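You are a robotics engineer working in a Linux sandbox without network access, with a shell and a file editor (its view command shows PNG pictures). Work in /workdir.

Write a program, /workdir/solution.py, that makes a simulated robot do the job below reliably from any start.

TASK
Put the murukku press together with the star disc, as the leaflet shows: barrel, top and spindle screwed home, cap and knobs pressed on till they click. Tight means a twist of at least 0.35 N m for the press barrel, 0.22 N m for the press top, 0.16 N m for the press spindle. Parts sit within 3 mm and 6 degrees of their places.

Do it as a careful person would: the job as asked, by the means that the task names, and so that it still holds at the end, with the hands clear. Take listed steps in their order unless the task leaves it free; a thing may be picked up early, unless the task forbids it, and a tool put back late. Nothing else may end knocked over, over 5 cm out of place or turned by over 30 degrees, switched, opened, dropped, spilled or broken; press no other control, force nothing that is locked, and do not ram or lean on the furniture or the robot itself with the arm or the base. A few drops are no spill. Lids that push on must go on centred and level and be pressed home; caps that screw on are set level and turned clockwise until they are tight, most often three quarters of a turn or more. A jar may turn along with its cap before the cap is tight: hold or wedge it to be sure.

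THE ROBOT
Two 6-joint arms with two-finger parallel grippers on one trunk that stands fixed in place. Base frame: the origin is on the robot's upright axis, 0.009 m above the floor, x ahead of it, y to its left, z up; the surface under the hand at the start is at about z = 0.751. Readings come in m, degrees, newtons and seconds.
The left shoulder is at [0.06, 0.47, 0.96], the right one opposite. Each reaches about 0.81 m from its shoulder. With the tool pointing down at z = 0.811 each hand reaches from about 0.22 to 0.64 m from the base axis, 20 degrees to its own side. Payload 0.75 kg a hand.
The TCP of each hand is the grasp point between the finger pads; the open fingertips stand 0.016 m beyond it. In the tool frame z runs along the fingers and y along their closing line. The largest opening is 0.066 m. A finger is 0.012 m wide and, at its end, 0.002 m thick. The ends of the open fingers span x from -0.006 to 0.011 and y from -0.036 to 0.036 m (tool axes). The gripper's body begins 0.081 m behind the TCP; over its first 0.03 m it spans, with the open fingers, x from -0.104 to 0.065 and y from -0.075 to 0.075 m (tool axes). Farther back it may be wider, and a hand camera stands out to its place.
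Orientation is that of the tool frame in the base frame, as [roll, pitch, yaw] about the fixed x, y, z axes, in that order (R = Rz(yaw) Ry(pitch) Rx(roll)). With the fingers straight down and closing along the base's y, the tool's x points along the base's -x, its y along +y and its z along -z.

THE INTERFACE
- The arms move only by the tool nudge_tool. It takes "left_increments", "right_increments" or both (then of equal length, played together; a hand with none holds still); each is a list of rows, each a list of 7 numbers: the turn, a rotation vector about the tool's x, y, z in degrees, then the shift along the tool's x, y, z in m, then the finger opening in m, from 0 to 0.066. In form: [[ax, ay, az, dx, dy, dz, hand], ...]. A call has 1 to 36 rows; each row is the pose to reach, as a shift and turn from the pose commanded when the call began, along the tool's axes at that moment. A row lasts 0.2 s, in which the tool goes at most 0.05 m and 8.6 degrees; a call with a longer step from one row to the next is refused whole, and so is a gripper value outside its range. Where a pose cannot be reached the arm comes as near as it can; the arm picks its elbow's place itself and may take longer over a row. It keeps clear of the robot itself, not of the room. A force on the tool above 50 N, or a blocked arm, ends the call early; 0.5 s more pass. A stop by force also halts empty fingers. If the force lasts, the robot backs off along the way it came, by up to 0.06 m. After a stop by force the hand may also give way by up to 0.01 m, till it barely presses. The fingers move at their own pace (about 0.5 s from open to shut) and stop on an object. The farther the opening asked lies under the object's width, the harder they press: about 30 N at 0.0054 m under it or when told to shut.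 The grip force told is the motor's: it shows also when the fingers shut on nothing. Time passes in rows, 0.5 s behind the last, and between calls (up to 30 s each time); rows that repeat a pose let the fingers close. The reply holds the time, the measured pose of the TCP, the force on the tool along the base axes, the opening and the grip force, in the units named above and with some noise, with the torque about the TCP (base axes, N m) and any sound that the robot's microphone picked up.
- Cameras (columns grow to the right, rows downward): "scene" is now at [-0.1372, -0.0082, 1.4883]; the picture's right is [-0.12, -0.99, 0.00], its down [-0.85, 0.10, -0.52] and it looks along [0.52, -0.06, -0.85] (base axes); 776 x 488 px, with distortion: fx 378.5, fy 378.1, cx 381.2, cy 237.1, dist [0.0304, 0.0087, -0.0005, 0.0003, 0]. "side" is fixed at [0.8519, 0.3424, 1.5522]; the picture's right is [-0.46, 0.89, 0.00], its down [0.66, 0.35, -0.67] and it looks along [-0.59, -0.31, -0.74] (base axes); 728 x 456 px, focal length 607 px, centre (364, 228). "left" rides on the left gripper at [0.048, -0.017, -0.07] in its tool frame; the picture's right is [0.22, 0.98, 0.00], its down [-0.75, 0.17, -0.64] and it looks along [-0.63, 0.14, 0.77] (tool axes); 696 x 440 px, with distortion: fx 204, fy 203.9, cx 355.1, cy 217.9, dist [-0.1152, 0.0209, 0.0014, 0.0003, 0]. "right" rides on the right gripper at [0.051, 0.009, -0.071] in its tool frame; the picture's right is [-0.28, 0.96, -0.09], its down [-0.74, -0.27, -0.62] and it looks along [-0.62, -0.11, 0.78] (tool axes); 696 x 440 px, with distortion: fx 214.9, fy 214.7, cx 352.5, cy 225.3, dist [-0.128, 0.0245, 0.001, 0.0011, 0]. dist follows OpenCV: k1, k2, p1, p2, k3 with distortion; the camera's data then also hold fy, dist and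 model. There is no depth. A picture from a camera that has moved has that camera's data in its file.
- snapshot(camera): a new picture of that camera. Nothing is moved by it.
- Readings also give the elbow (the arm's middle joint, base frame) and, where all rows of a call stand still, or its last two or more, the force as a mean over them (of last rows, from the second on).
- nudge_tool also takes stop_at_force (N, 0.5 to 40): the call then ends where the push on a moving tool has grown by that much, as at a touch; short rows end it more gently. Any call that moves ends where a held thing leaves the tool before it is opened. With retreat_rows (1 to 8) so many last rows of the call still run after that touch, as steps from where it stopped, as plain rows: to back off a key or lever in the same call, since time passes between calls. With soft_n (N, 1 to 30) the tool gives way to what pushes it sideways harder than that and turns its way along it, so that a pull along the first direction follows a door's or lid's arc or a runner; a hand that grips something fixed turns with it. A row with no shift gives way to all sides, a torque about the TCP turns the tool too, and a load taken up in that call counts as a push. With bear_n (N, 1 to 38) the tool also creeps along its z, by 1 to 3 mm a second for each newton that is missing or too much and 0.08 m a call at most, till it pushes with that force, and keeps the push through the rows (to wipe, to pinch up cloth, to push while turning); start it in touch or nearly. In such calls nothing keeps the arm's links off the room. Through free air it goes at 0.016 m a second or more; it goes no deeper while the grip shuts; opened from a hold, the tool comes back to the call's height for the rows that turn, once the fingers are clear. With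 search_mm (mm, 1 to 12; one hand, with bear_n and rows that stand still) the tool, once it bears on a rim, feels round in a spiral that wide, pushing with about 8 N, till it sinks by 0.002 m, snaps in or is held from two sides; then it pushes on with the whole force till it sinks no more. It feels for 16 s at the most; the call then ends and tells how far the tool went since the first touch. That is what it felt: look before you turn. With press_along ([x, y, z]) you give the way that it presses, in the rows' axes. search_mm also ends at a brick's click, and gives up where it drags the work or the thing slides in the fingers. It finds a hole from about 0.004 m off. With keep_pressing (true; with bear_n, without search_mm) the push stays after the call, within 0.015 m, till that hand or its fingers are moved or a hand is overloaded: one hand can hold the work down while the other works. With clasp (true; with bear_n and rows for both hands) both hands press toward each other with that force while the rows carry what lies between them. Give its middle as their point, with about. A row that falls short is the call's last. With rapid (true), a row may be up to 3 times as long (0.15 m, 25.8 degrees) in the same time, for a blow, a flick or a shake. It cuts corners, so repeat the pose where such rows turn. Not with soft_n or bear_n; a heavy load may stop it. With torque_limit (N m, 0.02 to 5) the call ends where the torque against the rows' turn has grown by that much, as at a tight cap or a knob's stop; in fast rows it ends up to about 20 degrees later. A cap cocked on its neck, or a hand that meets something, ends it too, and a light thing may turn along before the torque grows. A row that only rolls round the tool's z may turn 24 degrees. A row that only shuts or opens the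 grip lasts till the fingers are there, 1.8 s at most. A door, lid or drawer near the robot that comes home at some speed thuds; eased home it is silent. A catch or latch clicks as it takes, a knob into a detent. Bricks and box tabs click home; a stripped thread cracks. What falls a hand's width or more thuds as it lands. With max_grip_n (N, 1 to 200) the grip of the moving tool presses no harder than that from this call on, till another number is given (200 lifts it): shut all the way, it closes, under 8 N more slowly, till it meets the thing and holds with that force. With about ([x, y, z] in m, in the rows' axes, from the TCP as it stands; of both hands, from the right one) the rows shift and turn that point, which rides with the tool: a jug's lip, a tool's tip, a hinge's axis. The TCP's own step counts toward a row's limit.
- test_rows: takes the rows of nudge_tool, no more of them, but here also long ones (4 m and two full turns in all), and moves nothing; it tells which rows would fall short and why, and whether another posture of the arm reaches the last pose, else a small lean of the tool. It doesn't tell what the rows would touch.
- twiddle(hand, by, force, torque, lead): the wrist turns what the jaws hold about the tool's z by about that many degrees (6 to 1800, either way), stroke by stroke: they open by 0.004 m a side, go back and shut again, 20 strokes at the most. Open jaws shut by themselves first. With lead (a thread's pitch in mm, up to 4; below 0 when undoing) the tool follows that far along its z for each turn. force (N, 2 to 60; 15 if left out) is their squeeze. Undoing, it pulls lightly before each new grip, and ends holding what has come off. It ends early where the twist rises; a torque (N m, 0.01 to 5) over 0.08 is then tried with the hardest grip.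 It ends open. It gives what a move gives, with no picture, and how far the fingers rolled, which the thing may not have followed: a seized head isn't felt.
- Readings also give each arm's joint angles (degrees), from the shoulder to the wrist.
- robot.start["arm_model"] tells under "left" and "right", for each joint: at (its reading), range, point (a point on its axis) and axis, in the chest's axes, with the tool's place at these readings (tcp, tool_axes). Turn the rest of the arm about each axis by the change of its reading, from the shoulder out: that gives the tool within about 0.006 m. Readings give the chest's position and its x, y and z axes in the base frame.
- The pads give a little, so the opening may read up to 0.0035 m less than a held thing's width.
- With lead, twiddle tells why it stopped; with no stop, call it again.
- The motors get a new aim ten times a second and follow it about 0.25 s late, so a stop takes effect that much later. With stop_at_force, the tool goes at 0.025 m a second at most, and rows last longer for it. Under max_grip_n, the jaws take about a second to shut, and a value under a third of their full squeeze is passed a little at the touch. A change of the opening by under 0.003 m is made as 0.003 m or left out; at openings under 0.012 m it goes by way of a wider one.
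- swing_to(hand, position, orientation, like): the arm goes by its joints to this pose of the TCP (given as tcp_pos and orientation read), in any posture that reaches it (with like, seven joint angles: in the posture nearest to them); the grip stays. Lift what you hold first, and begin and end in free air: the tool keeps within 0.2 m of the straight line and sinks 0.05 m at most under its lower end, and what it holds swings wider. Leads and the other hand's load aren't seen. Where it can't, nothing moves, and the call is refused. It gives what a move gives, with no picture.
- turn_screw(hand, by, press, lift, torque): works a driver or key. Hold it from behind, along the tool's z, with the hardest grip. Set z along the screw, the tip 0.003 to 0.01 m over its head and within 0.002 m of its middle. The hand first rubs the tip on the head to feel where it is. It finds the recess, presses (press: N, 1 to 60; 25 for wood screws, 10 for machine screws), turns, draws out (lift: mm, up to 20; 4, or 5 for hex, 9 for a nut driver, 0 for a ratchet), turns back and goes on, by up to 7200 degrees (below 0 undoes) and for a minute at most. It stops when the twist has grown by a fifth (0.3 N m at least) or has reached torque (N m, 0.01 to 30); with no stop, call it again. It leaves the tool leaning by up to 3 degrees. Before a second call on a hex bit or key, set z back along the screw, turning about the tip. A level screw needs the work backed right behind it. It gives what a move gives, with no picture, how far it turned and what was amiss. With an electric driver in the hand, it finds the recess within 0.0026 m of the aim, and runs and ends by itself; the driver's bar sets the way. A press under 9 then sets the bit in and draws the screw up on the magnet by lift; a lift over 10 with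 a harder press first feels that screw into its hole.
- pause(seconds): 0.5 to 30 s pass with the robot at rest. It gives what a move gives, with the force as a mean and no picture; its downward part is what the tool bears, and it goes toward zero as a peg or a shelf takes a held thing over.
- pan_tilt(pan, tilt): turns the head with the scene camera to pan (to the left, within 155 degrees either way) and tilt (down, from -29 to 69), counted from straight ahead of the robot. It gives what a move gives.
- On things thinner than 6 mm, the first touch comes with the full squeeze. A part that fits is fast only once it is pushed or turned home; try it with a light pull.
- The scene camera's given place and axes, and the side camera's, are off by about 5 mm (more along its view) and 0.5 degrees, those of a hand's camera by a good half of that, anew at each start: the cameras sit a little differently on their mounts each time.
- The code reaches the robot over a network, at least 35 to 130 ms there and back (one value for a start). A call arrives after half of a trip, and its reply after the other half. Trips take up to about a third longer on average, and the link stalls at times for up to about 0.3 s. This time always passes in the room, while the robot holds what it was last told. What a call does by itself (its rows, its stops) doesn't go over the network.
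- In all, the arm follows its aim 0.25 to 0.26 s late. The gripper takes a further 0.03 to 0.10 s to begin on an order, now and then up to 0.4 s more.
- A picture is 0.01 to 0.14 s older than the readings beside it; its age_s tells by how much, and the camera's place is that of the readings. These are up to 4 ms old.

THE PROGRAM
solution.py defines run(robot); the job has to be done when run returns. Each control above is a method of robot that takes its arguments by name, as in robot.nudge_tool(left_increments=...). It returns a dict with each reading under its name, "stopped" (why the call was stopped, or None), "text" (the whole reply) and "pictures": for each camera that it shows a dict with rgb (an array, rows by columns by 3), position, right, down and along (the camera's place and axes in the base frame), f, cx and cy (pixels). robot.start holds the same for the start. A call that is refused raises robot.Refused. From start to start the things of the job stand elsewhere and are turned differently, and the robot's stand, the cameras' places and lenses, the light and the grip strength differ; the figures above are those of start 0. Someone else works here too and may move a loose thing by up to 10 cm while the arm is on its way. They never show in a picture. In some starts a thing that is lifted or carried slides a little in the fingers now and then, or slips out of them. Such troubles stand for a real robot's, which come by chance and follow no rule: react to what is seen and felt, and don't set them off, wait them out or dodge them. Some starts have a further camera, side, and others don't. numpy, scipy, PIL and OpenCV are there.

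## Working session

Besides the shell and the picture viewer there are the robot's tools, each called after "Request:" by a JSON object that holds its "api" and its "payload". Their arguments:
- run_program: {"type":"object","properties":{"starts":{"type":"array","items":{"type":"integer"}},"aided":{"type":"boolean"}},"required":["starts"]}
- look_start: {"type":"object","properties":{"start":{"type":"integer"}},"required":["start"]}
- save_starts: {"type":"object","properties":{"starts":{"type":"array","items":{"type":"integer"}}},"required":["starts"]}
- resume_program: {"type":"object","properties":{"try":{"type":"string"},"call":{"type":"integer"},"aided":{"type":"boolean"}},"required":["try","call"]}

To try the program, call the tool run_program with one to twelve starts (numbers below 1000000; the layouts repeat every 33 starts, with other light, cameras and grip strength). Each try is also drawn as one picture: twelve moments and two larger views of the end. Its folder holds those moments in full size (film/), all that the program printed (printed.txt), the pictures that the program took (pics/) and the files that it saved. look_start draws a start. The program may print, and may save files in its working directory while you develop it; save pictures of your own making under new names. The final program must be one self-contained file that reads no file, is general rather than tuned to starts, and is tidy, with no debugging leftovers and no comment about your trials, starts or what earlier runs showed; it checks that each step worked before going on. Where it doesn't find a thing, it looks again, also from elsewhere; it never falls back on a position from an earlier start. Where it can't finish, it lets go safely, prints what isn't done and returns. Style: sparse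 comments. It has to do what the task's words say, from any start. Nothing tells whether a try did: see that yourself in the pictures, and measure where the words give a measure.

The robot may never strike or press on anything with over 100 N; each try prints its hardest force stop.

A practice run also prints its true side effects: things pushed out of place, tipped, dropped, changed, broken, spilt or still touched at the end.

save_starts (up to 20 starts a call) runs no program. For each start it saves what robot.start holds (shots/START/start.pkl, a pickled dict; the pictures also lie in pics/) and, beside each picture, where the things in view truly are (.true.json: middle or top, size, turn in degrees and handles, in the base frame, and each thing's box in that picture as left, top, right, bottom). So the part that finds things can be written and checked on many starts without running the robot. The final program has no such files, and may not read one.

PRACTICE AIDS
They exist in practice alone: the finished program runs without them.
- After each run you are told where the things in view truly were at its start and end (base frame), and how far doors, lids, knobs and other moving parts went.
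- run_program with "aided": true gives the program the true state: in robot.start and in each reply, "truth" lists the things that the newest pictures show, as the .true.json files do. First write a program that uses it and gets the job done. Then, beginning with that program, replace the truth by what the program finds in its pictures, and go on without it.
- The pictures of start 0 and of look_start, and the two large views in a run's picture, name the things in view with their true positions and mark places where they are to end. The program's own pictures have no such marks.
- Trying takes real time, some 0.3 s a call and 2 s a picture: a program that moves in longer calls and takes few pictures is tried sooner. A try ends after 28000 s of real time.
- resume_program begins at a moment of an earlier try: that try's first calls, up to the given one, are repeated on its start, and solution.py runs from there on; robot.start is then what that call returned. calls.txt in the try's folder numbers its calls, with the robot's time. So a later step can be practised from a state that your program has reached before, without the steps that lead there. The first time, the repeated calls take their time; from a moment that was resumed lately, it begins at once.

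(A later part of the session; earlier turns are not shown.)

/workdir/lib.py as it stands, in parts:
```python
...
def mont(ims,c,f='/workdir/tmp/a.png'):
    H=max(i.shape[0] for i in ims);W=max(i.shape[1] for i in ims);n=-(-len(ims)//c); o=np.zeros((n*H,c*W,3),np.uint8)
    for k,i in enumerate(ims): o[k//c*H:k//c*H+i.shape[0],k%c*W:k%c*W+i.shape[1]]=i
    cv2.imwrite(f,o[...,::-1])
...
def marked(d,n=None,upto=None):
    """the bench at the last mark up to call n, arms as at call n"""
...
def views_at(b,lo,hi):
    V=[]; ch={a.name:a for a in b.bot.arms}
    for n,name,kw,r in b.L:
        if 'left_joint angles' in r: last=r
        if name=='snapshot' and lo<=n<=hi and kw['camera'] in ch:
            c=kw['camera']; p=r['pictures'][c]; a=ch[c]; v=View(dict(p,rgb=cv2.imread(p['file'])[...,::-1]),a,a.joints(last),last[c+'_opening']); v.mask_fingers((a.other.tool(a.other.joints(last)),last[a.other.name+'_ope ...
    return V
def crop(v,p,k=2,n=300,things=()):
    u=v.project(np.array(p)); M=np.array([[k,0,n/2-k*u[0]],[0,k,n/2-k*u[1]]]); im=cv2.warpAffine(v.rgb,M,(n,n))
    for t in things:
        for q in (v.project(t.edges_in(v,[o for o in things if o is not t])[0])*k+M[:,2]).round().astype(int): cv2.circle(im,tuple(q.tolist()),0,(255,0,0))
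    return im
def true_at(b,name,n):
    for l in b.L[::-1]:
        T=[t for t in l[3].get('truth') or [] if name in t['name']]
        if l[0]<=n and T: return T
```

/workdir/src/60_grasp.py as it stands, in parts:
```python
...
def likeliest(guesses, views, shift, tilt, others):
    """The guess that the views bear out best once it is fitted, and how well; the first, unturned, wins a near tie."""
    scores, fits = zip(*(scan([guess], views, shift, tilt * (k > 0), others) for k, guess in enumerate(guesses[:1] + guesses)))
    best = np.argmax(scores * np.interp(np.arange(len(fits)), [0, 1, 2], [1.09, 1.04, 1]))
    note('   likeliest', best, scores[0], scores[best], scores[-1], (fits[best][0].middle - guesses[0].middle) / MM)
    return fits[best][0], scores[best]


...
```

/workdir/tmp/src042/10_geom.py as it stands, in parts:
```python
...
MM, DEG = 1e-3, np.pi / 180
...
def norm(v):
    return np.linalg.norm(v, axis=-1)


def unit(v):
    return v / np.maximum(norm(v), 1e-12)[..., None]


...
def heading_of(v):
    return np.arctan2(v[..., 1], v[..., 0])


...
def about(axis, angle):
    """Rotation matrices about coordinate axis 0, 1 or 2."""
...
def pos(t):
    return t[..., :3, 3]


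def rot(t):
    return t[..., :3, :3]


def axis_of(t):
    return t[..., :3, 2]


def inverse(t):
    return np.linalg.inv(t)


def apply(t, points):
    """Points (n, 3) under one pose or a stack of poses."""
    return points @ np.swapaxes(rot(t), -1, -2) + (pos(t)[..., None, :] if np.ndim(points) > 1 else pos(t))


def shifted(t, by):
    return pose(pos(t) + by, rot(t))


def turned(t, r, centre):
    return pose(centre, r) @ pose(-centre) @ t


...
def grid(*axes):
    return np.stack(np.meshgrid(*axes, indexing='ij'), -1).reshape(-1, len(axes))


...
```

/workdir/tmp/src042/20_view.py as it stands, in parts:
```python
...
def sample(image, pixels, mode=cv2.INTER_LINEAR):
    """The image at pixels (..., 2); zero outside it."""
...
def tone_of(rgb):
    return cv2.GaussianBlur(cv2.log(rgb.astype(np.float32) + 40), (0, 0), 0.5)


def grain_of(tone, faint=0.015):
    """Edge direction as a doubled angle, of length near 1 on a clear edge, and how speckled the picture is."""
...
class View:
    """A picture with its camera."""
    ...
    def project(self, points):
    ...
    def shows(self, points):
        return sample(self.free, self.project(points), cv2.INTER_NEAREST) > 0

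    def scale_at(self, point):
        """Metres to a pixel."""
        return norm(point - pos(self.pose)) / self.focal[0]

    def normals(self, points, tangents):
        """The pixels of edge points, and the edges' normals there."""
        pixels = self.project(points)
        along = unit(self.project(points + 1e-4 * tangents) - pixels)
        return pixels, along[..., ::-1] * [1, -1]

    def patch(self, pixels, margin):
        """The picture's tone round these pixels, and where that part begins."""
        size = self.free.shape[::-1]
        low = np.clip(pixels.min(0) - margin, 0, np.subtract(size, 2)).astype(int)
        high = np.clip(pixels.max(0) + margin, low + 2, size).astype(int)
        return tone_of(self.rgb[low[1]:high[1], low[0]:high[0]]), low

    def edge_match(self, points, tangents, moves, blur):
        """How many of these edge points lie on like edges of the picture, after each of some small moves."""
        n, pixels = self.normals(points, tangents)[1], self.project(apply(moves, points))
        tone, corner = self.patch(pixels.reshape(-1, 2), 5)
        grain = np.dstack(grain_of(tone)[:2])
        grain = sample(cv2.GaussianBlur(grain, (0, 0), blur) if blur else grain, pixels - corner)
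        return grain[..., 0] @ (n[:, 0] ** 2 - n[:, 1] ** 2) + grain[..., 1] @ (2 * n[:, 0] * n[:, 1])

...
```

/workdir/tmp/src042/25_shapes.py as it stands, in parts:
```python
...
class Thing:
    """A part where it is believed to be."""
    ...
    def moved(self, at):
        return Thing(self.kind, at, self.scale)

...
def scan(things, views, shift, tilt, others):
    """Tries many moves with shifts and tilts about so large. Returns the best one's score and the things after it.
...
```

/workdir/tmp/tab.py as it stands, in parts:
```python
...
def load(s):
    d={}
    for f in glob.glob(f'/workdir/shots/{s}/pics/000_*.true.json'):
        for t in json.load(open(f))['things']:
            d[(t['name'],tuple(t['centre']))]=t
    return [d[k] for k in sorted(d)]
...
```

View /workdir/tmp/a.png

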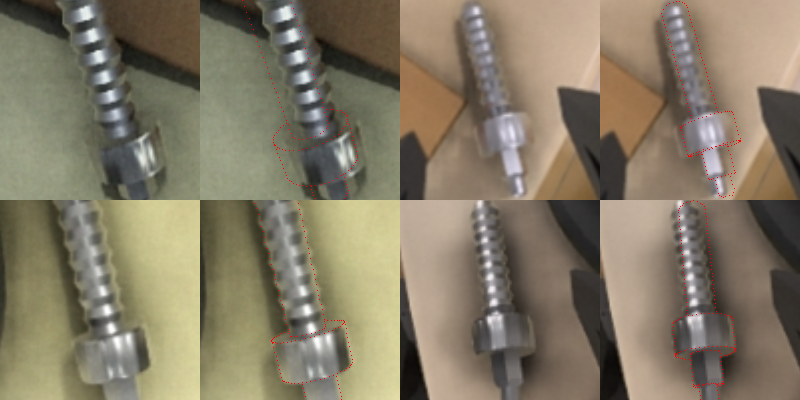

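```bash
cd /workdir; cat src/20_view.py; grep -n "flipped" src/*.py; grep -n "def resting" -A16 src/55_find.py; grep -n "^LOOKS" -A8 src/55_find.py
```

```text
# ---------------------------------------------------------------- pictures

def sample(image, pixels, mode=cv2.INTER_LINEAR):
    """The image at pixels (..., 2); zero outside it."""
    flat = np.asarray(pixels, np.float32).reshape(-1, 2)
    padded = np.zeros((len(flat) // 1024 + 1, 1024, 2), np.float32)
    padded.reshape(-1, 2)[:len(flat)] = flat
    out = cv2.remap(image, padded, None, mode)
    return out.reshape((-1,) + image.shape[2:])[:len(flat)].reshape(pixels.shape[:-1] + image.shape[2:])


def tone_of(rgb):
    return cv2.GaussianBlur(cv2.log(rgb.astype(np.float32) + 40), (0, 0), 0.5)


def grain_of(tone, faint=0.015):
    """Edge direction as a doubled angle, of length near 1 on a clear edge, and how speckled the picture is."""
    gx, gy = (cv2.Sobel(tone, -1, *d, scale=1 / 8) for d in ((1, 0), (0, 1)))
    xx, xy, yy = (cv2.transform(a * b, np.ones((1, 3)) / 3) for a, b in ((gx, gx), (gx, gy), (gy, gy)))
    c, s, power = xx - yy, 2 * xy, xx + yy
    level = 0.5 * (power + cv2.dilate(power, np.ones((3, 3)))) + faint ** 2
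    speckle = cv2.blur(power, (3, 3)) - cv2.magnitude(cv2.blur(c, (3, 3)), cv2.blur(s, (3, 3)))
    return np.array([c / level, s / level, speckle / (speckle + 0.04 ** 2)])


class View:
    """A picture with its camera."""

    def __init__(self, picture, chain=None, q=None, opening=None):
        self.rgb = np.ascontiguousarray(picture['rgb'], np.uint8)
        self.focal = np.array([picture['f'], picture.get('fy', picture['f'])], float)
        self.centre = np.array([picture['cx'], picture['cy']], float) - 0.5
        self.dist = np.array(picture.get('dist', np.zeros(5)), float)
        axes = np.array([picture['right'], picture['down'], picture['along']], float).T
        self.read = self.pose = pose(picture['position'], Rotation.from_matrix(axes).as_matrix())
        self.chain, self.q, self.opening = chain, q, opening
        self.free = np.ones(self.rgb.shape[:2], np.uint8)
        if chain:
            self.pose = chain.camera(q, self.read, chain.errors)
            self.mask_fingers()

    def mask_fingers(self, *hands):
        """Marks what is hidden by the camera's own fingers, and by those of these hands (pose, opening)."""
        h, w = self.free.shape
        self.free = np.pad(np.ones((h - 6, w - 6), np.uint8), 3)
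        rays = self.rays(grid(np.arange(1.5, h, 4), np.arange(1.5, w, 4))[:, ::-1])
        for tool, opening in ((self.chain.tool(self.q), self.opening), *hands):
            for side in (1, -1):
                corners = apply(tool, (FINGER.reshape(-1, 3) + opening / 2 * Y) * [1, side, 1])
                cone = ConvexHull(np.vstack([corners - pos(self.pose), 0 * X]))
                outside = (rays @ cone.equations[abs(cone.equations[:, 3]) < 1e-9, :3].T).max(1)
                self.free &= cv2.resize(outside.reshape(-1, (w + 2) // 4), (w, h)) > 0.014

    def relative(self, frame):
        view = copy(self)
        view.pose = inverse(frame) @ self.pose
        return view

    def project(self, points):
        c = (points - pos(self.pose)) @ rot(self.pose)
        depth = np.maximum(c[..., 2], 1e-3)
        x, y = c[..., 0] / depth, c[..., 1] / depth
        k1, k2, p1, p2, k3 = self.dist
        r = x * x + y * y
        gain = 1 + r * (k1 + r * (k2 + r * k3))
        u = np.stack([x * gain + 2 * p1 * x * y + p2 * (r + 2 * x * x),
                      y * gain + 2 * p2 * x * y + p1 * (r + 2 * y * y)], -1) * self.focal + self.centre
        return np.where(((depth < 0.004) | (r > 9))[..., None], -1e4, u)

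    def rays(self, pixels):
        flat = ((np.asarray(pixels, float) - self.centre) / self.focal).reshape(-1, 1, 2)
        xy = cv2.undistortPointsIter(flat, np.eye(3), self.dist, None, None, (3, 30, 1e-6))[:, 0]
        return (unit(np.c_[xy, np.ones(len(xy))]) @ rot(self.pose).T).reshape(np.shape(pixels)[:-1] + (3,))

    def shows(self, points):
        return sample(self.free, self.project(points), cv2.INTER_NEAREST) > 0

    def scale_at(self, point):
        """Metres to a pixel."""
        return norm(point - pos(self.pose)) / self.focal[0]

    def normals(self, points, tangents):
        """The pixels of edge points, and the edges' normals there."""
        pixels = self.project(points)
        along = unit(self.project(points + 1e-4 * tangents) - pixels)
        return pixels, along[..., ::-1] * [1, -1]

    def patch(self, pixels, margin):
        """The picture's tone round these pixels, and where that part begins."""
        size = self.free.shape[::-1]
        low = np.clip(pixels.min(0) - margin, 0, np.subtract(size, 2)).astype(int)
        high = np.clip(pixels.max(0) + margin, low + 2, size).astype(int)
        return tone_of(self.rgb[low[1]:high[1], low[0]:high[0]]), low

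    def edge_match(self, points, tangents, moves, blur):
        """How many of these edge points lie on like edges of the picture, after each of some small moves."""
        n, pixels = self.normals(points, tangents)[1], self.project(apply(moves, points))
        tone, corner = self.patch(pixels.reshape(-1, 2), 5)
        grain = np.dstack(grain_of(tone)[:2])
        grain = sample(cv2.GaussianBlur(grain, (0, 0), blur) if blur else grain, pixels - corner)
        return grain[..., 0] @ (n[:, 0] ** 2 - n[:, 1] ** 2) + grain[..., 1] @ (2 * n[:, 0] * n[:, 1])

    def nearest_edges(self, pixels, normals, reach):
        """How far along each normal the likeliest edge lies, and how clear it is."""
        offsets = np.arange(-np.ceil(2 * reach + 2), np.ceil(2 * reach + 2) + 0.1, 0.5)
        line = pixels[:, None] + offsets[:, None] * normals[:, None]
        aside = normals[:, None, ::-1] * [1, -1]
        tone, corner = self.patch(pixels, offsets[-1] + 5)
        light = np.exp(sum(sample(tone, line - corner + k * aside, cv2.INTER_CUBIC) for k in (-1, 0, 1)) / 3)
        slope = np.sqrt(((light[:, 2:] - light[:, :-2]) ** 2).mean(2))
        before, here, after = slope[:, :-2], slope[:, 1:-1], slope[:, 2:]
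        peak = (here >= before) & (here > after) & (sample(self.free, line[:, 2:-2], cv2.INTER_NEAREST) > 0)
        where = offsets[2:-2] + 0.25 * (after - before) / np.maximum(2 * here - before - after, 1e-6) * peak
        contrast = here / light[:, 2:-2].mean(2)
        clear = peak * contrast ** 2 / (contrast ** 2 + 0.02 ** 2)
        best = np.arange(len(pixels)), np.argmax(clear * contrast ** 0.3 * np.exp(-0.5 * (where / reach) ** 2), 1)
        return where[best], clear[best]


def fit_edges(edges, x, spread, reaches):
    """Moves parameters x till a model's edges lie on the pictures'. Returns them and their covariance.

    edges(x) yields (view, place, tangents), where place(x) gives the edge points."""
    centre, spread = np.array(x, float), np.asarray(spread, float)
    x, cover = centre.copy(), np.diag(spread ** 2)
    for reach in reaches:
        rows, misses, weights = [np.zeros((0, len(x)))], [[]], [[]]
        for view, place, tangents in edges(x):
            if len(tangents):
                pixels, normals = view.normals(place(x), tangents)
                miss, weight = view.nearest_edges(pixels, normals, reach)
                moved = view.project(np.array([place(x + d) for d in np.diag(spread * 1e-3)]))
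                rows.append(((moved - pixels) * normals).sum(2).T * 1e3)
                misses.append(miss)
                weights.append(weight)
        rows, misses, weights = np.vstack(rows), np.concatenate(misses), np.concatenate(weights)
        step = np.zeros(len(x))
        for width in (1.0, 0.6, 0.4, 0.4):
            w = weights / (1 + ((misses - rows @ step) / max(reach * width, 0.6)) ** 2) ** 2
            inv = np.linalg.inv((rows.T * w) @ rows + np.eye(len(x)))
            step = inv @ ((rows.T * w) @ misses - (x - centre) / spread)
        x, cover = x + step * spread, inv * np.outer(spread, spread)
    return x, cover
src/25_shapes.py:158:    def flipped(self):
src/60_grasp.py:105:        guesses = [seen] + [seen.flipped()] * (thing.kind in ('barrel', 'spindle', 'knob'))
14:def resting(kind, scale, tilts=None, step=None):
15-    """The thing in each way that it can lie, with its middle over the origin."""
16-    for tilt in tilts or LOOKS[kind][1]:
17-        thing = Thing(kind, pose(r=about(0, tilt * DEG)), scale)
18-        flat = shifted(thing.at, -thing.middle * [1, 1, 0] - thing.skin()[:, 2].min() * Z)
19-        period = 2 * np.pi if tilt % 180 else np.pi if kind == 'handle' else 0.01
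20-        for yaw in np.arange(0, period, step or min(6 * MM / thing.extent, 0.3)):
21-            yield thing.moved(pose(r=about(2, yaw)) @ flat)
22-
23-
24-def stencil(thing, count=40):
25-    """Points, channels and weights that tell the thing from above; edges of each direction count alike."""
26-    points, tangents = thing.edges(np.array([0.001, 0, 0.6]), 2 * MM)
27-    angle = 2 * heading_of(tangents)
28-    rarity = np.cumsum(1 / np.exp(1.5 * np.cos(angle - angle[:, None])).sum(1))
29-    edge = np.searchsorted(rarity, np.arange(0.5, count) / count * rarity[-1])
30-    speckled = thing.kind == 'spindle' and thing.tilt > 0.5
8:LOOKS = {'disc': (BRASS, [0]), 'top': (BRASS, [0, 90, 180]), 'piston': (GREY, [0, 100, 180]),
9-         'barrel': (BRASS, [0, 92, 180, 84, 100]), 'holder': (None, [0]), 'bottle cap': (None, [0, 90]),
10-         'handle': (GREY, [0, 90]), 'cap': (GREY, [0, 90, 180]), 'knob': (WOOD, [0, 88, 180]),
11-         'spindle': (GREY, [0, 76, 84, 96])}
12-
13-
14-def resting(kind, scale, tilts=None, step=None):
15-    """The thing in each way that it can lie, with its middle over the origin."""
16-    for tilt in tilts or LOOKS[kind][1]:
```

```bash
cd /workdir && cat > tmp/b5.py <<'E'
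from lib import *
import glob
C=[]
for f in sorted(glob.glob('runs/039_start*/out.txt')+glob.glob('runs/04*_start*/out.txt')):
    d=f.split('/')[1]; m=[int(l.split()[2]) for l in open(f) if l.startswith('MARK top')]
    if not m: continue
    m=m[0]; b=marked(d,m); t=[t for t in b.loose if t.kind=='spindle']
    V=views_at(b,m,m+12)[:2]
    if not t or not V: continue
    t=t[0]; T=true_at(b,'press spindle',V[0].n)
    if not T: continue
    T=T[0]
    off=[]
    for x in b.loose:
        if x.kind in ('cap','knob'):
            TT=true_at(b,{'cap':'spindle cap','knob':'wooden knob'}[x.kind],90) or []
            off+=[x.middle-u['centre'] for u in TT if norm(x.middle-u['centre'])<.015]
    for v in V: v.chain=None
    C.append((d,t,V,[x for x in b.solids if x is not t],T,np.median(off,0)))
    print(d,((t.middle-T['centre']-np.median(off,0))/MM).round(),round(t.tilt/DEG),T['tilt'],round(heading_of(axis_of(t.at))/DEG),T['yaw'])
pickle.dump([(d,(t.kind,t.at,t.scale),[vars(v) for v in V],[(x.kind,x.at,x.scale) for x in o],T,off) for d,t,V,o,T,off in C],open('tmp/sp.pkl','wb'))
print(T)
E
./py tmp/b5.py
```

```text
039_start10 [-1.  1.  1.] 84 84 143 -114.0
039_start12 [0. 0. 1.] 85 84 -152 -50.0
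039_start13 [0. 1. 0.] 83 84 89 -148.0
039_start14 [-0.  0. -1.] 84 84 166 65.0
039_start18 [ 0. -1. -3.] 99 95 53 85.0
039_start3 [ 2. -1.  1.] 85 84 122 -59.0
039_start37 [-1. -1.  3.] 82 74 -41 175.0
039_start40 [ 1.  0. -2.] 95 95 -21 -90.0
039_start49 [-1.  0. -0.] 96 96 -154 105.0
039_start8 [ 0. -0.  2.] 85 84 -1 -104.0
040_start10 [-1.  1. -1.] 84 84 143 -114.0
040_start13 [ 1. -4.  5.] 79 84 91 -148.0
040_start15 [-1. -0. -0.] 76 74 -103 47.0
040_start19 [ 2. -1.  0.] 98 95 -73 38.0
040_start41 [1. 1. 0.] 85 84 1 -124.0
040_start42 [ 0. -1.  0.] 84 84 -40 -164.0
040_start43 [-0.  1.  0.] 84 84 142 -94.0
040_start47 [-2. -0. -1.] 83 84 167 45.0
041_start33 [ 0. -1. -1.] 83 84 -92 165.0
041_start35 [1. 0. 0.] 85 84 54 177.0
041_start36 [ 1. -1.  1.] 84 84 123 -115.0
041_start38 [ 6. -2.  5.] 80 84 -32 -132.0
041_start39 [ 1.  1. -1.] 73 74 -4 -141.0
041_start48 [ 1. -2. -1.] 75 74 -105 48.0
041_start50 [-1.  0.  1.] 83 84 45 140.0
041_start51 [ 1. -1. -2.] 95 95 48 47.0
041_start70 [-1. -0.  6.] 76 74 -41 -158.0
041_start76 [-1.  1. -1.] 83 84 142 -94.0
041_start79 [-0.  1.  1.] 85 84 90 -168.0
042_start34 [0. 0. 0.] 75 74 48 -163.0
042_start50 [-3.  1.  3.] 80 84 49 140.0
042_start51 [ 0. -1. -2.] 98 95 53 47.0
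042_start52 [ 0. -2. -1.] 94 95 -65 -166.0
042_start70 [ 0. -2.  1.] 76 74 -40 -158.0
042_start73 [ 1.  0. -2.] 96 95 -20 6.0
042_start74 [1. 0. 0.] 84 84 0 -124.0
042_start75 [-0. -2. -0.] 84 84 -43 -145.0
042_start77 [-61. -39.   4.] 98 84 37 -88.0
042_start78 [1. 0. 2.] 92 84 -152 -50.0
042_start80 [-1.  0. -3.] 82 84 167 65.0
{'name': 'press spindle', 'centre': [0.389, -0.375, 0.772], 'size': [0.021, 0.021, 0.079], 'yaw': 65.0, 'tilt': 84, 'foot_top_z': [0.753, 0.79]}
```

```bash
cd /workdir && cat > tmp/b6.py <<'E'
from lib import *
import lib
C=[]
for d,t,V,o,T,off in pickle.load(open('tmp/sp.pkl','rb')):
    if '42_start77' in d: continue
    W=[]
    for v in V: w=View.__new__(View); vars(w).update(v); W.append(w)
    C.append((d,Thing(*t),W,[Thing(*x) for x in o],np.array(T['centre'])+off))
def halved(v,k):
    w=copy(v); s=(int(v.rgb.shape[1]/k),int(v.rgb.shape[0]/k)); f=np.array(s)/v.rgb.shape[1::-1]
    w.rgb=cv2.resize(v.rgb,s,interpolation=cv2.INTER_AREA); w.free=cv2.resize(v.free,s,interpolation=cv2.INTER_NEAREST); w.focal=v.focal*f; w.centre=(v.centre+.5)*f-.5; return w
def stripes(angles):
    def stripes_in(self, view):
        facing = heading_of(apply(inverse(self.at), pos(view.pose)))
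        angle, height = grid(facing + np.array(angles), np.arange(3, 47, 1.7) * MM).T
        points = apply(self.at, self.scale * (5.5 * MM * about(2, angle)[..., 0] + height[:, None] * Z))
        seen = view.shows(points) & (self.kind == 'spindle')
        return points[seen], (about(2, angle[seen])[..., 1] + 0.15 * Z) @ rot(self.at).T
    Thing.stripes_in=stripes_in
def test(name,k=1):
    rng=np.random.default_rng(0); R=[]
    for d,t,V,o,true in C:
        W=[halved(v,k) if k>1 else v for v in V[:1]]
        g=t.moved(shifted(t.at,rng.normal(size=3)*[1.5,1.5,0]*MM)); fl=g.moved(turned(g.at,about(2,np.pi),g.middle))
        a=np.array([4,4,.3])*MM,np.array([1.5,1.5,5])*DEG
        s,sc=likeliest([g],W,*a,o); sf=scan([fl],W,*a,o)[0]
        side=unit(np.cross(Z,axis_of(t.at))); R.append((abs((s.middle-true)@side)/MM,abs((s.middle-true)@axis_of(t.at))/MM,sc,sc/sf))
    R=np.array(R); print(name,'lat',np.percentile(R[:,0],[50,75,90,100]),'ax',np.percentile(R[:,1],[50,90,100]),'score',np.percentile(R[:,2],[0,10,50]),'flip',np.sort(R[:,3])[:6],flush=True)
if __name__=='__main__':
    test('base'); test('half',2); test('third',3)
    stripes([-.9,-.45,0,.45,.9]); test('wide'); test('wide half',2)
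E
./py tmp/b6.py
```

```text
base lat [0.66 1.27 2.47 4.23] ax [1.23 2.05 3.16] score [0.17 0.2  0.32] flip [0.79 1.02 1.21 1.5  1.52 1.55]
half lat [0.79 1.89 3.19 4.32] ax [ 1.17  3.   13.69] score [0.12 0.15 0.24] flip [0.92 0.95 1.07 1.16 1.3  1.32]
third lat [ 1.82  3.36  5.69 16.46] ax [ 1.12  4.3  13.17] score [0.07 0.11 0.16] flip [-8.4   0.84  1.06  1.08  1.16  1.16]
wide lat [0.7  1.65 2.18 5.79] ax [1.1  2.21 9.39] score [0.14 0.16 0.3 ] flip [0.97 1.09 1.12 1.12 1.19 1.27]
wide half lat [0.83 2.15 3.3  6.04] ax [ 1.08  9.6  15.59] score [0.06 0.1  0.19] flip [-2.9   0.64  0.67  0.71  0.72  0.76]
```

```bash
cd /workdir && cat > tmp/b7.py <<'E'
from tmp.b6 import *
def make(w,drop):
    def agreement(self, views, others=(), moves=None, blur=0):
        matches, count = np.zeros(moves[0].shape[:-2] if moves else ()), 10
        for view, move in zip(views, moves or [np.eye(4)] * len(views)):
            edges = self.edges_in(view, others)
            for (points, tangents), weight in ((edges, 1), (self.stripes_in(view), len(edges[0]) / w)):
                matches += weight * view.edge_match(points, tangents, move, blur) if len(points) else 0
            count += len(edges[0])
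        return matches / count
    def edges_in(self, view, others=()):
        points, tangents = self.edges(pos(view.pose), 2 * view.scale_at(self.middle), others)
        seen = view.shows(points)
        if drop:
            h=(points-pos(self.at))@axis_of(self.at)/MM/self.scale; seen&=(h<3)|(h>47)
        return points[seen], tangents[seen]
    Thing.agreement=agreement; Thing.edges_in=edges_in
make(90,0); test('w90'); make(60,0); test('w60'); make(160,1); test('drop'); make(90,1); test('drop90')
E
./py tmp/b7.py
```

```text
w90 lat [0.68 1.42 3.03 7.81] ax [1.14 2.15 9.56] score [0.08 0.18 0.32] flip [0.6  0.78 0.94 0.99 1.06 1.07]
w60 lat [ 0.62  1.13  2.6  11.86] ax [ 1.19  9.81 21.01] score [-0.01  0.15  0.29] flip [-0.09  0.59  0.65  0.65  0.67  0.78]
drop lat [0.7  1.15 1.61 8.1 ] ax [1.21 1.92 3.44] score [0.11 0.18 0.28] flip [0.69 0.83 1.07 1.08 1.16 1.17]
drop90 lat [0.72 1.32 2.05 8.2 ] ax [1.09 2.11 9.6 ] score [0.06 0.17 0.3 ] flip [-2.52  0.48  0.78  0.92  0.96  1.  ]
```

```bash
cd /workdir && cat > tmp/b8.py <<'E'
from tmp.b6 import *
ims=[]
for d,t,V,o,true in C[::3]:
    s,sc=likeliest([t],V[:1],np.array([4,4,.3])*MM,np.array([1.5,1.5,5])*DEG,o); v=V[0]
    p,g=s.stripes_in(v); e=s.edges_in(v,o)
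    print(d,round(sc,2),len(p),round(v.edge_match(p,g,np.eye(4),0)/len(p),2),len(e[0]),round(v.edge_match(*e,np.eye(4),0)/len(e[0]),2))
    G=grain_of(tone_of(v.rgb)); n=v.normals(p,g)[1].mean(0); m=G[0]*(n[0]**2-n[1]**2)+G[1]*2*n[0]*n[1]
    w=copy(v); w.rgb=np.uint8(np.dstack([np.clip(-m,0,1),np.clip(m,0,1),G[2]])*255)
    ims+=[crop(v,s.middle,1.6,200,[s]),crop(w,s.middle,1.6,200)]
mont(ims[:12],6)
E
./py tmp/b8.py
```

```text
039_start10 0.25 78 -0.12 226 0.32
039_start14 0.4 78 0.22 225 0.31
039_start37 0.27 78 0.03 224 0.27
039_start8 0.27 78 -0.22 203 0.38
040_start15 0.36 78 0.06 240 0.35
040_start42 0.33 78 0.08 228 0.31
041_start33 0.25 78 -0.07 214 0.29
041_start38 0.22 78 0.05 200 0.2
041_start50 0.53 78 0.23 203 0.45
041_start76 0.15 78 -0.02 185 0.17
042_start50 0.41 78 0.22 229 0.32
042_start70 0.35 78 -0.08 193 0.4
042_start75 0.35 78 0.18 229 0.27
```

View /workdir/tmp/a.png

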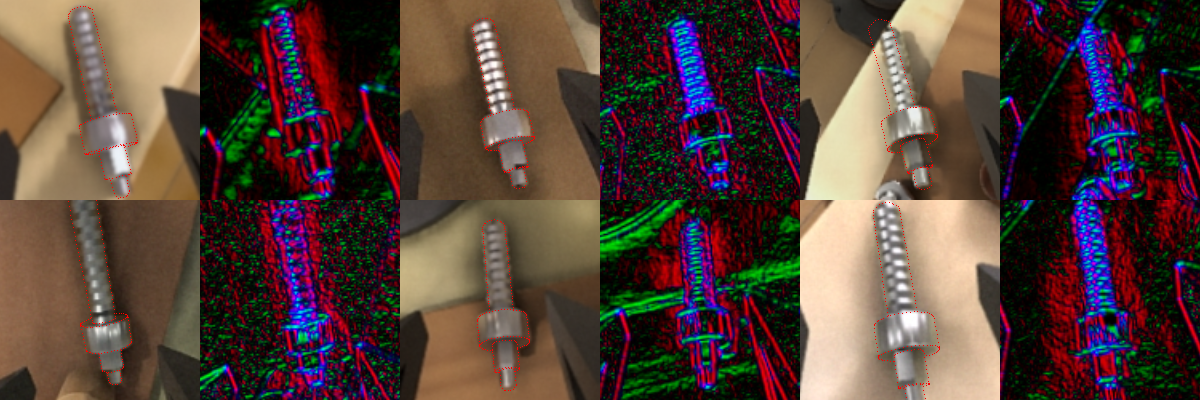

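```bash
cd /workdir && cat > tmp/b9.py <<'E'
from tmp.b6 import *
def make(a,s,w=160):
    def edge_match(self, points, tangents, moves, blur, a=1, s=0):
        n, pixels = self.normals(points, tangents)[1], self.project(apply(moves, points))
        tone, corner = self.patch(pixels.reshape(-1, 2), 5)
        grain = np.dstack(grain_of(tone))
        grain = sample(cv2.GaussianBlur(grain, (0, 0), blur) if blur else grain, pixels - corner)
        return a*(grain[..., 0] @ (n[:, 0] ** 2 - n[:, 1] ** 2) + grain[..., 1] @ (2 * n[:, 0] * n[:, 1]))+s*grain[...,2].sum(-1)
    def agreement(self, views, others=(), moves=None, blur=0):
        matches, count = np.zeros(moves[0].shape[:-2] if moves else ()), 10
        for view, move in zip(views, moves or [np.eye(4)] * len(views)):
            edges = self.edges_in(view, others)
            for (points, tangents), weight, x in ((edges, 1,(1,0)), (self.stripes_in(view), len(edges[0]) / w,(a,s))):
                matches += weight * view.edge_match(points, tangents, move, blur,*x) if len(points) else 0
            count += len(edges[0])
        return matches / count
    Thing.agreement=agreement; View.edge_match=edge_match
if __name__=='__main__':
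    make(1,1); test('1 1'); make(0,1); test('0 1'); make(.5,.7); test('.5 .7');  make(.5,.5); test('.5 .5'); stripes([-.9,0,.9]); make(.5,.7); test('wide .5 .7'); make(0,.7); test('wide 0 .7')
E
./py tmp/b9.py
```

```text
1 1 lat [0.39 0.76 1.17 2.18] ax [1.21 2.   3.37] score [0.32 0.39 0.56] flip [0.92 1.13 1.17 1.23 1.31 1.33]
0 1 lat [0.43 0.67 1.14 2.08] ax [1.23 2.15 3.19] score [0.41 0.45 0.58] flip [1.18 1.26 1.29 1.32 1.36 1.41]
.5 .7 lat [0.41 0.78 1.26 3.03] ax [1.23 2.13 3.29] score [0.31 0.36 0.49] flip [1.17 1.18 1.27 1.3  1.38 1.45]
.5 .5 lat [0.53 0.85 1.39 3.04] ax [1.24 2.2  3.29] score [0.24 0.33 0.45] flip [1.25 1.26 1.32 1.34 1.39 1.39]
wide .5 .7 lat [0.57 1.06 1.73 3.02] ax [1.23 2.15 3.27] score [0.32 0.35 0.48] flip [1.14 1.29 1.29 1.34 1.4  1.43]
wide 0 .7 lat [0.51 0.85 1.24 2.92] ax [1.22 2.09 3.31] score [0.32 0.38 0.51] flip [1.17 1.28 1.28 1.29 1.3  1.42]
```

```bash
cd /workdir && sed -n '24,251p' src/55_find.py; ls tmp/*.py | tr '\n' ' '
```

```text
def stencil(thing, count=40):
    """Points, channels and weights that tell the thing from above; edges of each direction count alike."""
    points, tangents = thing.edges(np.array([0.001, 0, 0.6]), 2 * MM)
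    angle = 2 * heading_of(tangents)
    rarity = np.cumsum(1 / np.exp(1.5 * np.cos(angle - angle[:, None])).sum(1))
    edge = np.searchsorted(rarity, np.arange(0.5, count) / count * rarity[-1])
    speckled = thing.kind == 'spindle' and thing.tilt > 0.5
    body = apply(thing.at, grid([-4 * MM, 0, 4 * MM], [0], np.linspace(0.05, 0.95, 12 * speckled) * thing.height))
    return (np.vstack([points[edge], points[edge], body]), np.repeat([0, 1, 2], [count, count, len(body)]),
            np.r_[np.cos(angle[edge]), -np.sin(angle[edge]), np.ones(len(body))] / count)


class Relief:
    """The edges on which several views agree, in level layers over the table."""
    CELL = np.array([1.5, 1.5, 3]) * MM

    def __init__(self, views, corner, size):
        self.corner = corner
        nx, ny, layers = (np.array(size) / self.CELL / [8, 8, 1]).astype(int)
        self.grain = np.zeros((layers, 3, 8 * nx, 8 * ny), np.float32)
        for k, layer in enumerate(self.grain):
            nodes = grid(8 * np.arange(-1, nx + 1) + 3.5, 8 * np.arange(-1, ny + 1) + 3.5, [k]) * self.CELL
            nodes = apply(corner, nodes).reshape(nx + 2, ny + 2, 3)
            total = np.full(layer.shape[1:], 0.15, np.float32)
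            for view in views:
                steep = steepness(pos(view.pose), nodes)
                used = np.flatnonzero(steep.any(0))
                if len(used) > 3:
                    pixels, weight = (cv2.resize(np.float32(m[:, used]), None, fx=8, fy=8)[8:-8, 8:-8]
                                      for m in (view.project(nodes), steep))
                    weight *= cv2.remap(view.free, pixels, None, cv2.INTER_NEAREST)
                    tone = tone_of(cv2.remap(view.rgb, pixels, None, cv2.INTER_LINEAR))
                    span = slice(8 * used[0], 8 * used[-2])
                    layer[..., span] += weight * grain_of(tone, 0.03)
                    total[:, span] += weight
            layer /= total

    def cells(self, points):
        return apply(inverse(self.corner), points) / self.CELL

    def erase(self, points):
        """Drops the edges over and under a body that is known."""
        outline = cv2.convexHull(np.int32(self.cells(points).round()[:, [1, 0]].copy()))
        keep = np.ones(self.grain.shape[2:], np.uint8)
        self.grain *= cv2.erode(cv2.fillConvexPoly(keep, outline, 0), np.ones((3, 3)))

    def line_strength(self, frames):
        """How clear an edge runs along each frame's y."""
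        cells = self.cells(apply(frames, grid([0], np.arange(-0.4, 0.4, 0.01), [0])))
        return -sample(self.grain[round(cells[0, 0, 2]), 0], cells[..., [1, 0]]).mean(1)

    def boards(self, foot):
        """The clearest board on each side of the stand's foot."""
        _, split, k = self.cells(foot + 8 * MM * Z).round().astype(int)
        best = {}
        for yaw in np.arange(-25, 25.1, 1) * DEG:
            pairs = []
            for heading, sides in ((yaw, np.arange(162, 199, 3)), (yaw + 90 * DEG, np.arange(202, 244, 3))):
                across, along = about(2, heading)[:2, :2].T
                line = cv2.line(np.zeros((101, 101), np.float32), *np.int32(50.5 + np.outer([50, -50], along[::-1])), 1)
                edge = np.sin(2 * heading) * self.grain[k, 1] - np.cos(2 * heading) * self.grain[k, 0]
                edge = np.minimum(cv2.filter2D(edge, -1, line / line.sum()), 0.35)
                steps = np.outer(sides * MM / 2 / self.CELL[0], across).round().astype(int)
                pairs.append((sides, np.array([np.roll(edge, d, (0, 1)) + np.roll(edge, -d, (0, 1)) for d in steps])))
            total = sum(strength.max(0) for _, strength in pairs)
            for side in (1, -1):
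                aside = side * (np.arange(total.shape[1]) - split) * self.CELL[1]
                _, score, _, (j, i) = cv2.minMaxLoc(total * ((aside > 0.16) & (aside < 0.3)))
                if side not in best or score > best[side][0]:
                    at = self.corner @ pose(self.CELL * [i, j, 0] + (foot - pos(self.corner)) * Z, about(2, yaw))
                    best[side] = score, Slab(at, [sides[strength[:, i, j].argmax()] for sides, strength in pairs] + [8])
        return [board for _, board in best.values()]

    def candidates(self, shapes, levels, count):
        """The scores and places where one of these shapes, set on one of these levels, fits best."""
        shape, found = self.grain.shape[2:], []
        for thing in shapes:
            points, channels, weights = stencil(thing)
            for level in levels:
                lift = (level - pos(self.corner)[2]) * Z
                score = np.zeros(shape, np.float32)
                for (*cell, k), channel, weight in zip(((points + lift) / self.CELL).round().astype(int), channels, weights):
                    into, source = (tuple(slice(max(s * d, 0), n + min(s * d, 0)) for d, n in zip(cell, shape)) for s in (-1, 1))
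                    cv2.scaleAdd(self.grain[min(k, len(self.grain) - 1), channel][source], weight, score[into], score[into])
                for _ in range(count):
                    _, best, _, (j, i) = cv2.minMaxLoc(score)
                    cv2.circle(score, (j, i), 8, 0, -1)
                    found.append((best, thing.moved(self.corner @ shifted(thing.at, self.CELL * [i, j, 0] + lift))))
        chosen = []
        for best, thing in sorted(found, key=lambda pair: -pair[0]):
            near = [t for _, t in chosen if norm(thing.middle - t.middle) < thing.extent]
            same = any(norm(thing.middle - t.middle) < 0.012 and axis_of(thing.at) @ axis_of(t.at) > 0.7 for t in near)
            if len(near) < 4 and not same:
                chosen.append((best, thing))
            if len(chosen) == count:
                break
        return chosen


def nearest_views(views, point, count=8):
    return sorted((v for v in views if v.shows(point)), key=lambda v: v.scale_at(point))[:count]


def tones_at(points, view):
    return np.log(sample(view.rgb, view.project(points[view.shows(points)])) + 20.0)


def balance_white(views, chain, card):
    paper = apply(card, grid(np.linspace(-0.19, 0.19, 16), np.linspace(0.02, 0.27, 12), [0]))
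    tones = np.vstack([tones_at(paper, v) for v in views if v.chain is chain])
    tones = tones[tones.max(1) < np.log(270)]
    chain.white = np.median(tones - tones[:, 1:2], 0)


def miscolour(thing, views):
    """How far the thing's colour, against the leaflet's white, lies from what it should be."""
    span = LOOKS[thing.kind][0]
    points = thing.middle + 0.6 * (thing.skin() - thing.middle)
    hue = np.median(-np.diff(np.vstack([tones_at(points, v) - v.chain.white for v in views] + [0 * X])), 0)
    return norm(hue - np.clip(hue, *span)) if span else 0


def starriness(disc, views):
    """The star disc has a hole in its middle and nothing round it; the others have holes or a slot farther out."""
    spots = grid(*[np.arange(-12, 12.1, 0.6) * MM] * 2, [2.5 * MM])
    radius, points = norm(spots[:, :2]) / MM, apply(disc.at, spots * disc.scale)
    tones = [tones_at(points, v) for v in views if v.shows(points).all()] or [0 * points]
    marks = norm(np.median([t - np.median(t, 0) for t in tones], 0))
    return marks[radius < 4].mean() / (np.percentile(marks[(radius > 8.5) & (radius < 12)], 98) + 0.01)


def find_fixtures(bench, relief, views):
    """The stand, which at first gives the table's height and the parts' size, the boards and the table's front edge."""
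    new = not bench.press
    sizes = [Thing('stand', pose(), scale) for scale in np.unique(bench.scale + new * np.arange(-0.12, 0.14, 0.02))]
    score, stand = relief.candidates(sizes, np.unique(bench.level + new * np.arange(-18, 22, 3) * MM), 1)[0]
    if score < 0.2:
        raise Trouble('the stand is not to be seen')
    stand = stand.fitted(nearest_views(views, stand.middle, 12), np.array([3, 3, 3 * new]) * MM, growth=0.02 * new)
    bench.level, bench.scale, bench.lost = pos(stand.at)[2], stand.scale, False
    bench.press = [t.moved(shifted(t.at, stand.middle - bench.press[0].middle)) for t in bench.press] or [stand]
    x, yaw = grid(np.arange(-0.185, -0.08, MM), np.arange(-6, 6, 0.2) * DEG).T
    fronts = bench.middle @ pose(x[:, None] * X, about(2, yaw))
    bench.front = fronts[relief.line_strength(fronts).argmax()]
    bench.boards = relief.boards(pos(stand.at))


def rated(bench, relief, views, kind, count):
    """Where things of a kind may lie and the merit of each, the likeliest first."""
    heights, found = [0, 8, 17] if kind == 'disc' else [0, 8, 14] if kind in ('cap', 'knob') else [0, 8], []
    shapes = [thing for size in ([0.93, 1, 1.07] if kind == 'disc' else [1]) for thing in resting(kind, size * bench.scale)]
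    for score, thing in relief.candidates(shapes, bench.level + np.array(heights) * MM * bench.scale, count):
        near = nearest_views(views, thing.middle)
        tilts = [0, 9 * DEG] if kind != 'handle' and np.sin(thing.tilt) < 0.1 else [5 * DEG]
        fits = [thing.fitted(near, 3 * MM, tilt, others=bench.solids, growth=0.03 * (kind == 'disc')) for tilt in tilts]
        scores = [fit.agreement(near, bench.solids) - 0.08 * k for k, fit in enumerate(fits)]
        thing = fits[np.argmax(scores)]
        skin = thing.skin()
        gap = np.minimum(bench.distance(skin, bench.loose), skin[:, 2] - bench.ground(skin, 3.5 * MM)).min()
        afloat = max(gap - (11 if kind == 'disc' else 4) * MM, -gap - 4 * MM)
        merit = max(scores) + 0.6 * score - 1.5 * miscolour(thing, near)
        found.append((merit - np.clip(afloat / (30 * MM), 0, 0.15), thing))
    return sorted(found, key=lambda pair: -pair[0] + 0.06 * sum(
        g.thing.kind == kind and norm(g.thing.middle - pair[1].middle) < 0.02 for g in bench.snags))


def find_loose(bench, relief, views, lenient=False):
    """What is not on the press yet, wherever and however it lies, the clearest first. Tells if all its parts were found."""
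    wanted = STEPS[len(bench.press) - 1:]
    missing = wanted + ['disc', 'disc', 'holder', 'bottle cap']
    relief.erase(apply(bench.card, grid([-0.21, 0.21], [0, 0.5], [0])))
    relief.erase(apply(bench.front, grid([-0.2, -0.02], [-0.7, 0.7], [0])))
    stand, bench.loose = bench.press[0], []
    relief.erase(Thing('top', stand.at, 1.2 * stand.scale).skin())
    for extra, kind in [*product((0.22, 0), LOOKS), *product([-0.1] * lenient, wanted)]:
        enough = extra + {'disc': 0.58, 'cap': 0.55, 'barrel': 0.36, 'spindle': 0.35}.get(kind, 0.41)
        for merit, thing in rated(bench, relief, views, kind, 6 + 4 * missing.count(kind)) if kind in missing else ():
            if all(norm(thing.middle - t.middle) > 0.016 and t.distance(thing.skin()).min() > -4 * MM for t in bench.loose):
                note(kind, merit) if kind in missing and not extra else 0
                if kind not in missing or merit < enough:
                    break
                missing.remove(kind)
                bench.loose.append(thing)
                relief.erase(thing.skin())
    stars = {t: starriness(t, nearest_views(views, t.middle)) for t in bench.loose if t.kind == 'disc'}
    note('stars', list(stars.values()))
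    for disc in stars:
        if 'disc' not in wanted or stars[disc] < max(1, *stars.values()):
            disc.kind = 'spare disc'
    return sum(t.kind in wanted for t in bench.loose) == len(wanted)


def relief_of(bench, views):
    return Relief(views, bench.middle @ pose([-0.19, -0.58, -0.021]), (0.42, 1.1, 0.129))


def search(bench):
    """Looks the table over anew."""
    for lenient in (False, True):
        bench.loose, bench.unseen = [], CLUTTER
        views = look_round(bench, 12)
        bench.unseen, relief = 0, relief_of(bench, views)
        if bench.lost:
            find_fixtures(bench, relief, views)
        if find_loose(bench, relief, views, lenient):
            return


def survey(bench):
    """Learns how the arms truly stand and where everything is."""
    arms = bench.bot.arms
    for arm in arms:
        arm.swing(arm.parked)
    head, bench.card = look_for_card(bench.bot)
    views = []
    for count in (14, 8):
        views += look_round(bench, count)
        print_marks, _, fits = calibrate([head] + views, arms, bench.card)
        note('fits', fits)
        if all(sum(v.chain is arm and n > 15 for v, n in zip(views, fits[1:])) > 7 for arm in arms):
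            break
    bench.card, bench.unseen = card_through(print_marks, bench.card), 0
    for arm in arms:
        balance_white(views, arm, bench.card)
    relief = relief_of(bench, views)
    find_fixtures(bench, relief, views)
    if not find_loose(bench, relief, views):
        search(bench)
tmp/b1.py tmp/b2.py tmp/b3.py tmp/b4.py tmp/b5.py tmp/b6.py tmp/b7.py tmp/b8.py tmp/b9.py tmp/bar.py tmp/bar2.py tmp/c1.py tmp/c13.py tmp/c14.py tmp/c15.py tmp/c2.py tmp/c3.py tmp/c37.py tmp/c4.py tmp/c5.py tmp/c9.py tmp/cal2.py tmp/cal3.py tmp/calls.py tmp/col.py tmp/cp.py tmp/d1.py tmp/d2.py tmp/d3.py tmp/d4.py tmp/d5.py tmp/d6.py tmp/d7.py tmp/e.py tmp/e1.py tmp/e10.py tmp/e11.py tmp/e12.py tmp/e13.py tmp/e2.py tmp/e3.py tmp/e4.py tmp/e41.py tmp/e42.py tmp/e43.py tmp/e44.py tmp/e45.py tmp/e5.py tmp/e6.py tmp/e7.py tmp/e8.py tmp/e9.py tmp/ed.py tmp/f1.py tmp/f2.py tmp/fc.py tmp/fg.py tmp/fg2.py tmp/fg3.py tmp/fg4.py tmp/fg5.py tmp/fg6.py tmp/fit.py tmp/fr.py tmp/fr2.py tmp/fs.py tmp/g1.py tmp/g2.py tmp/g3.py tmp/g4.py tmp/g5.py tmp/g6.py tmp/g7.py tmp/g8.py tmp/jq.py tmp/ld.py tmp/ld2.py tmp/ld3.py tmp/ld4.py tmp/ld5.py tmp/ld6.py tmp/ld7.py tmp/ld8.py tmp/mem.py tmp/mkinit.py tmp/p1.py tmp/p2.py tmp/p3.py tmp/pa.py tmp/pics.py tmp/pk.py tmp/pk2.py tmp/q.py tmp/r1.py tmp/r2.py tmp/r3.py tmp/r4.py tmp/r5.py tmp/shape.py tmp/shape2.py tmp/snd.py tmp/st.py tmp/sv.py tmp/sv2.py tmp/t1.py tmp/t2.py tmp/t3.py tmp/t4.py tmp/t5.py tmp/t6.py tmp/t6b.py tmp/t7.py tmp/t8.py tmp/tab.py tmp/tm.py tmp/tr.py tmp/tw.py tmp/yaw.py 
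```

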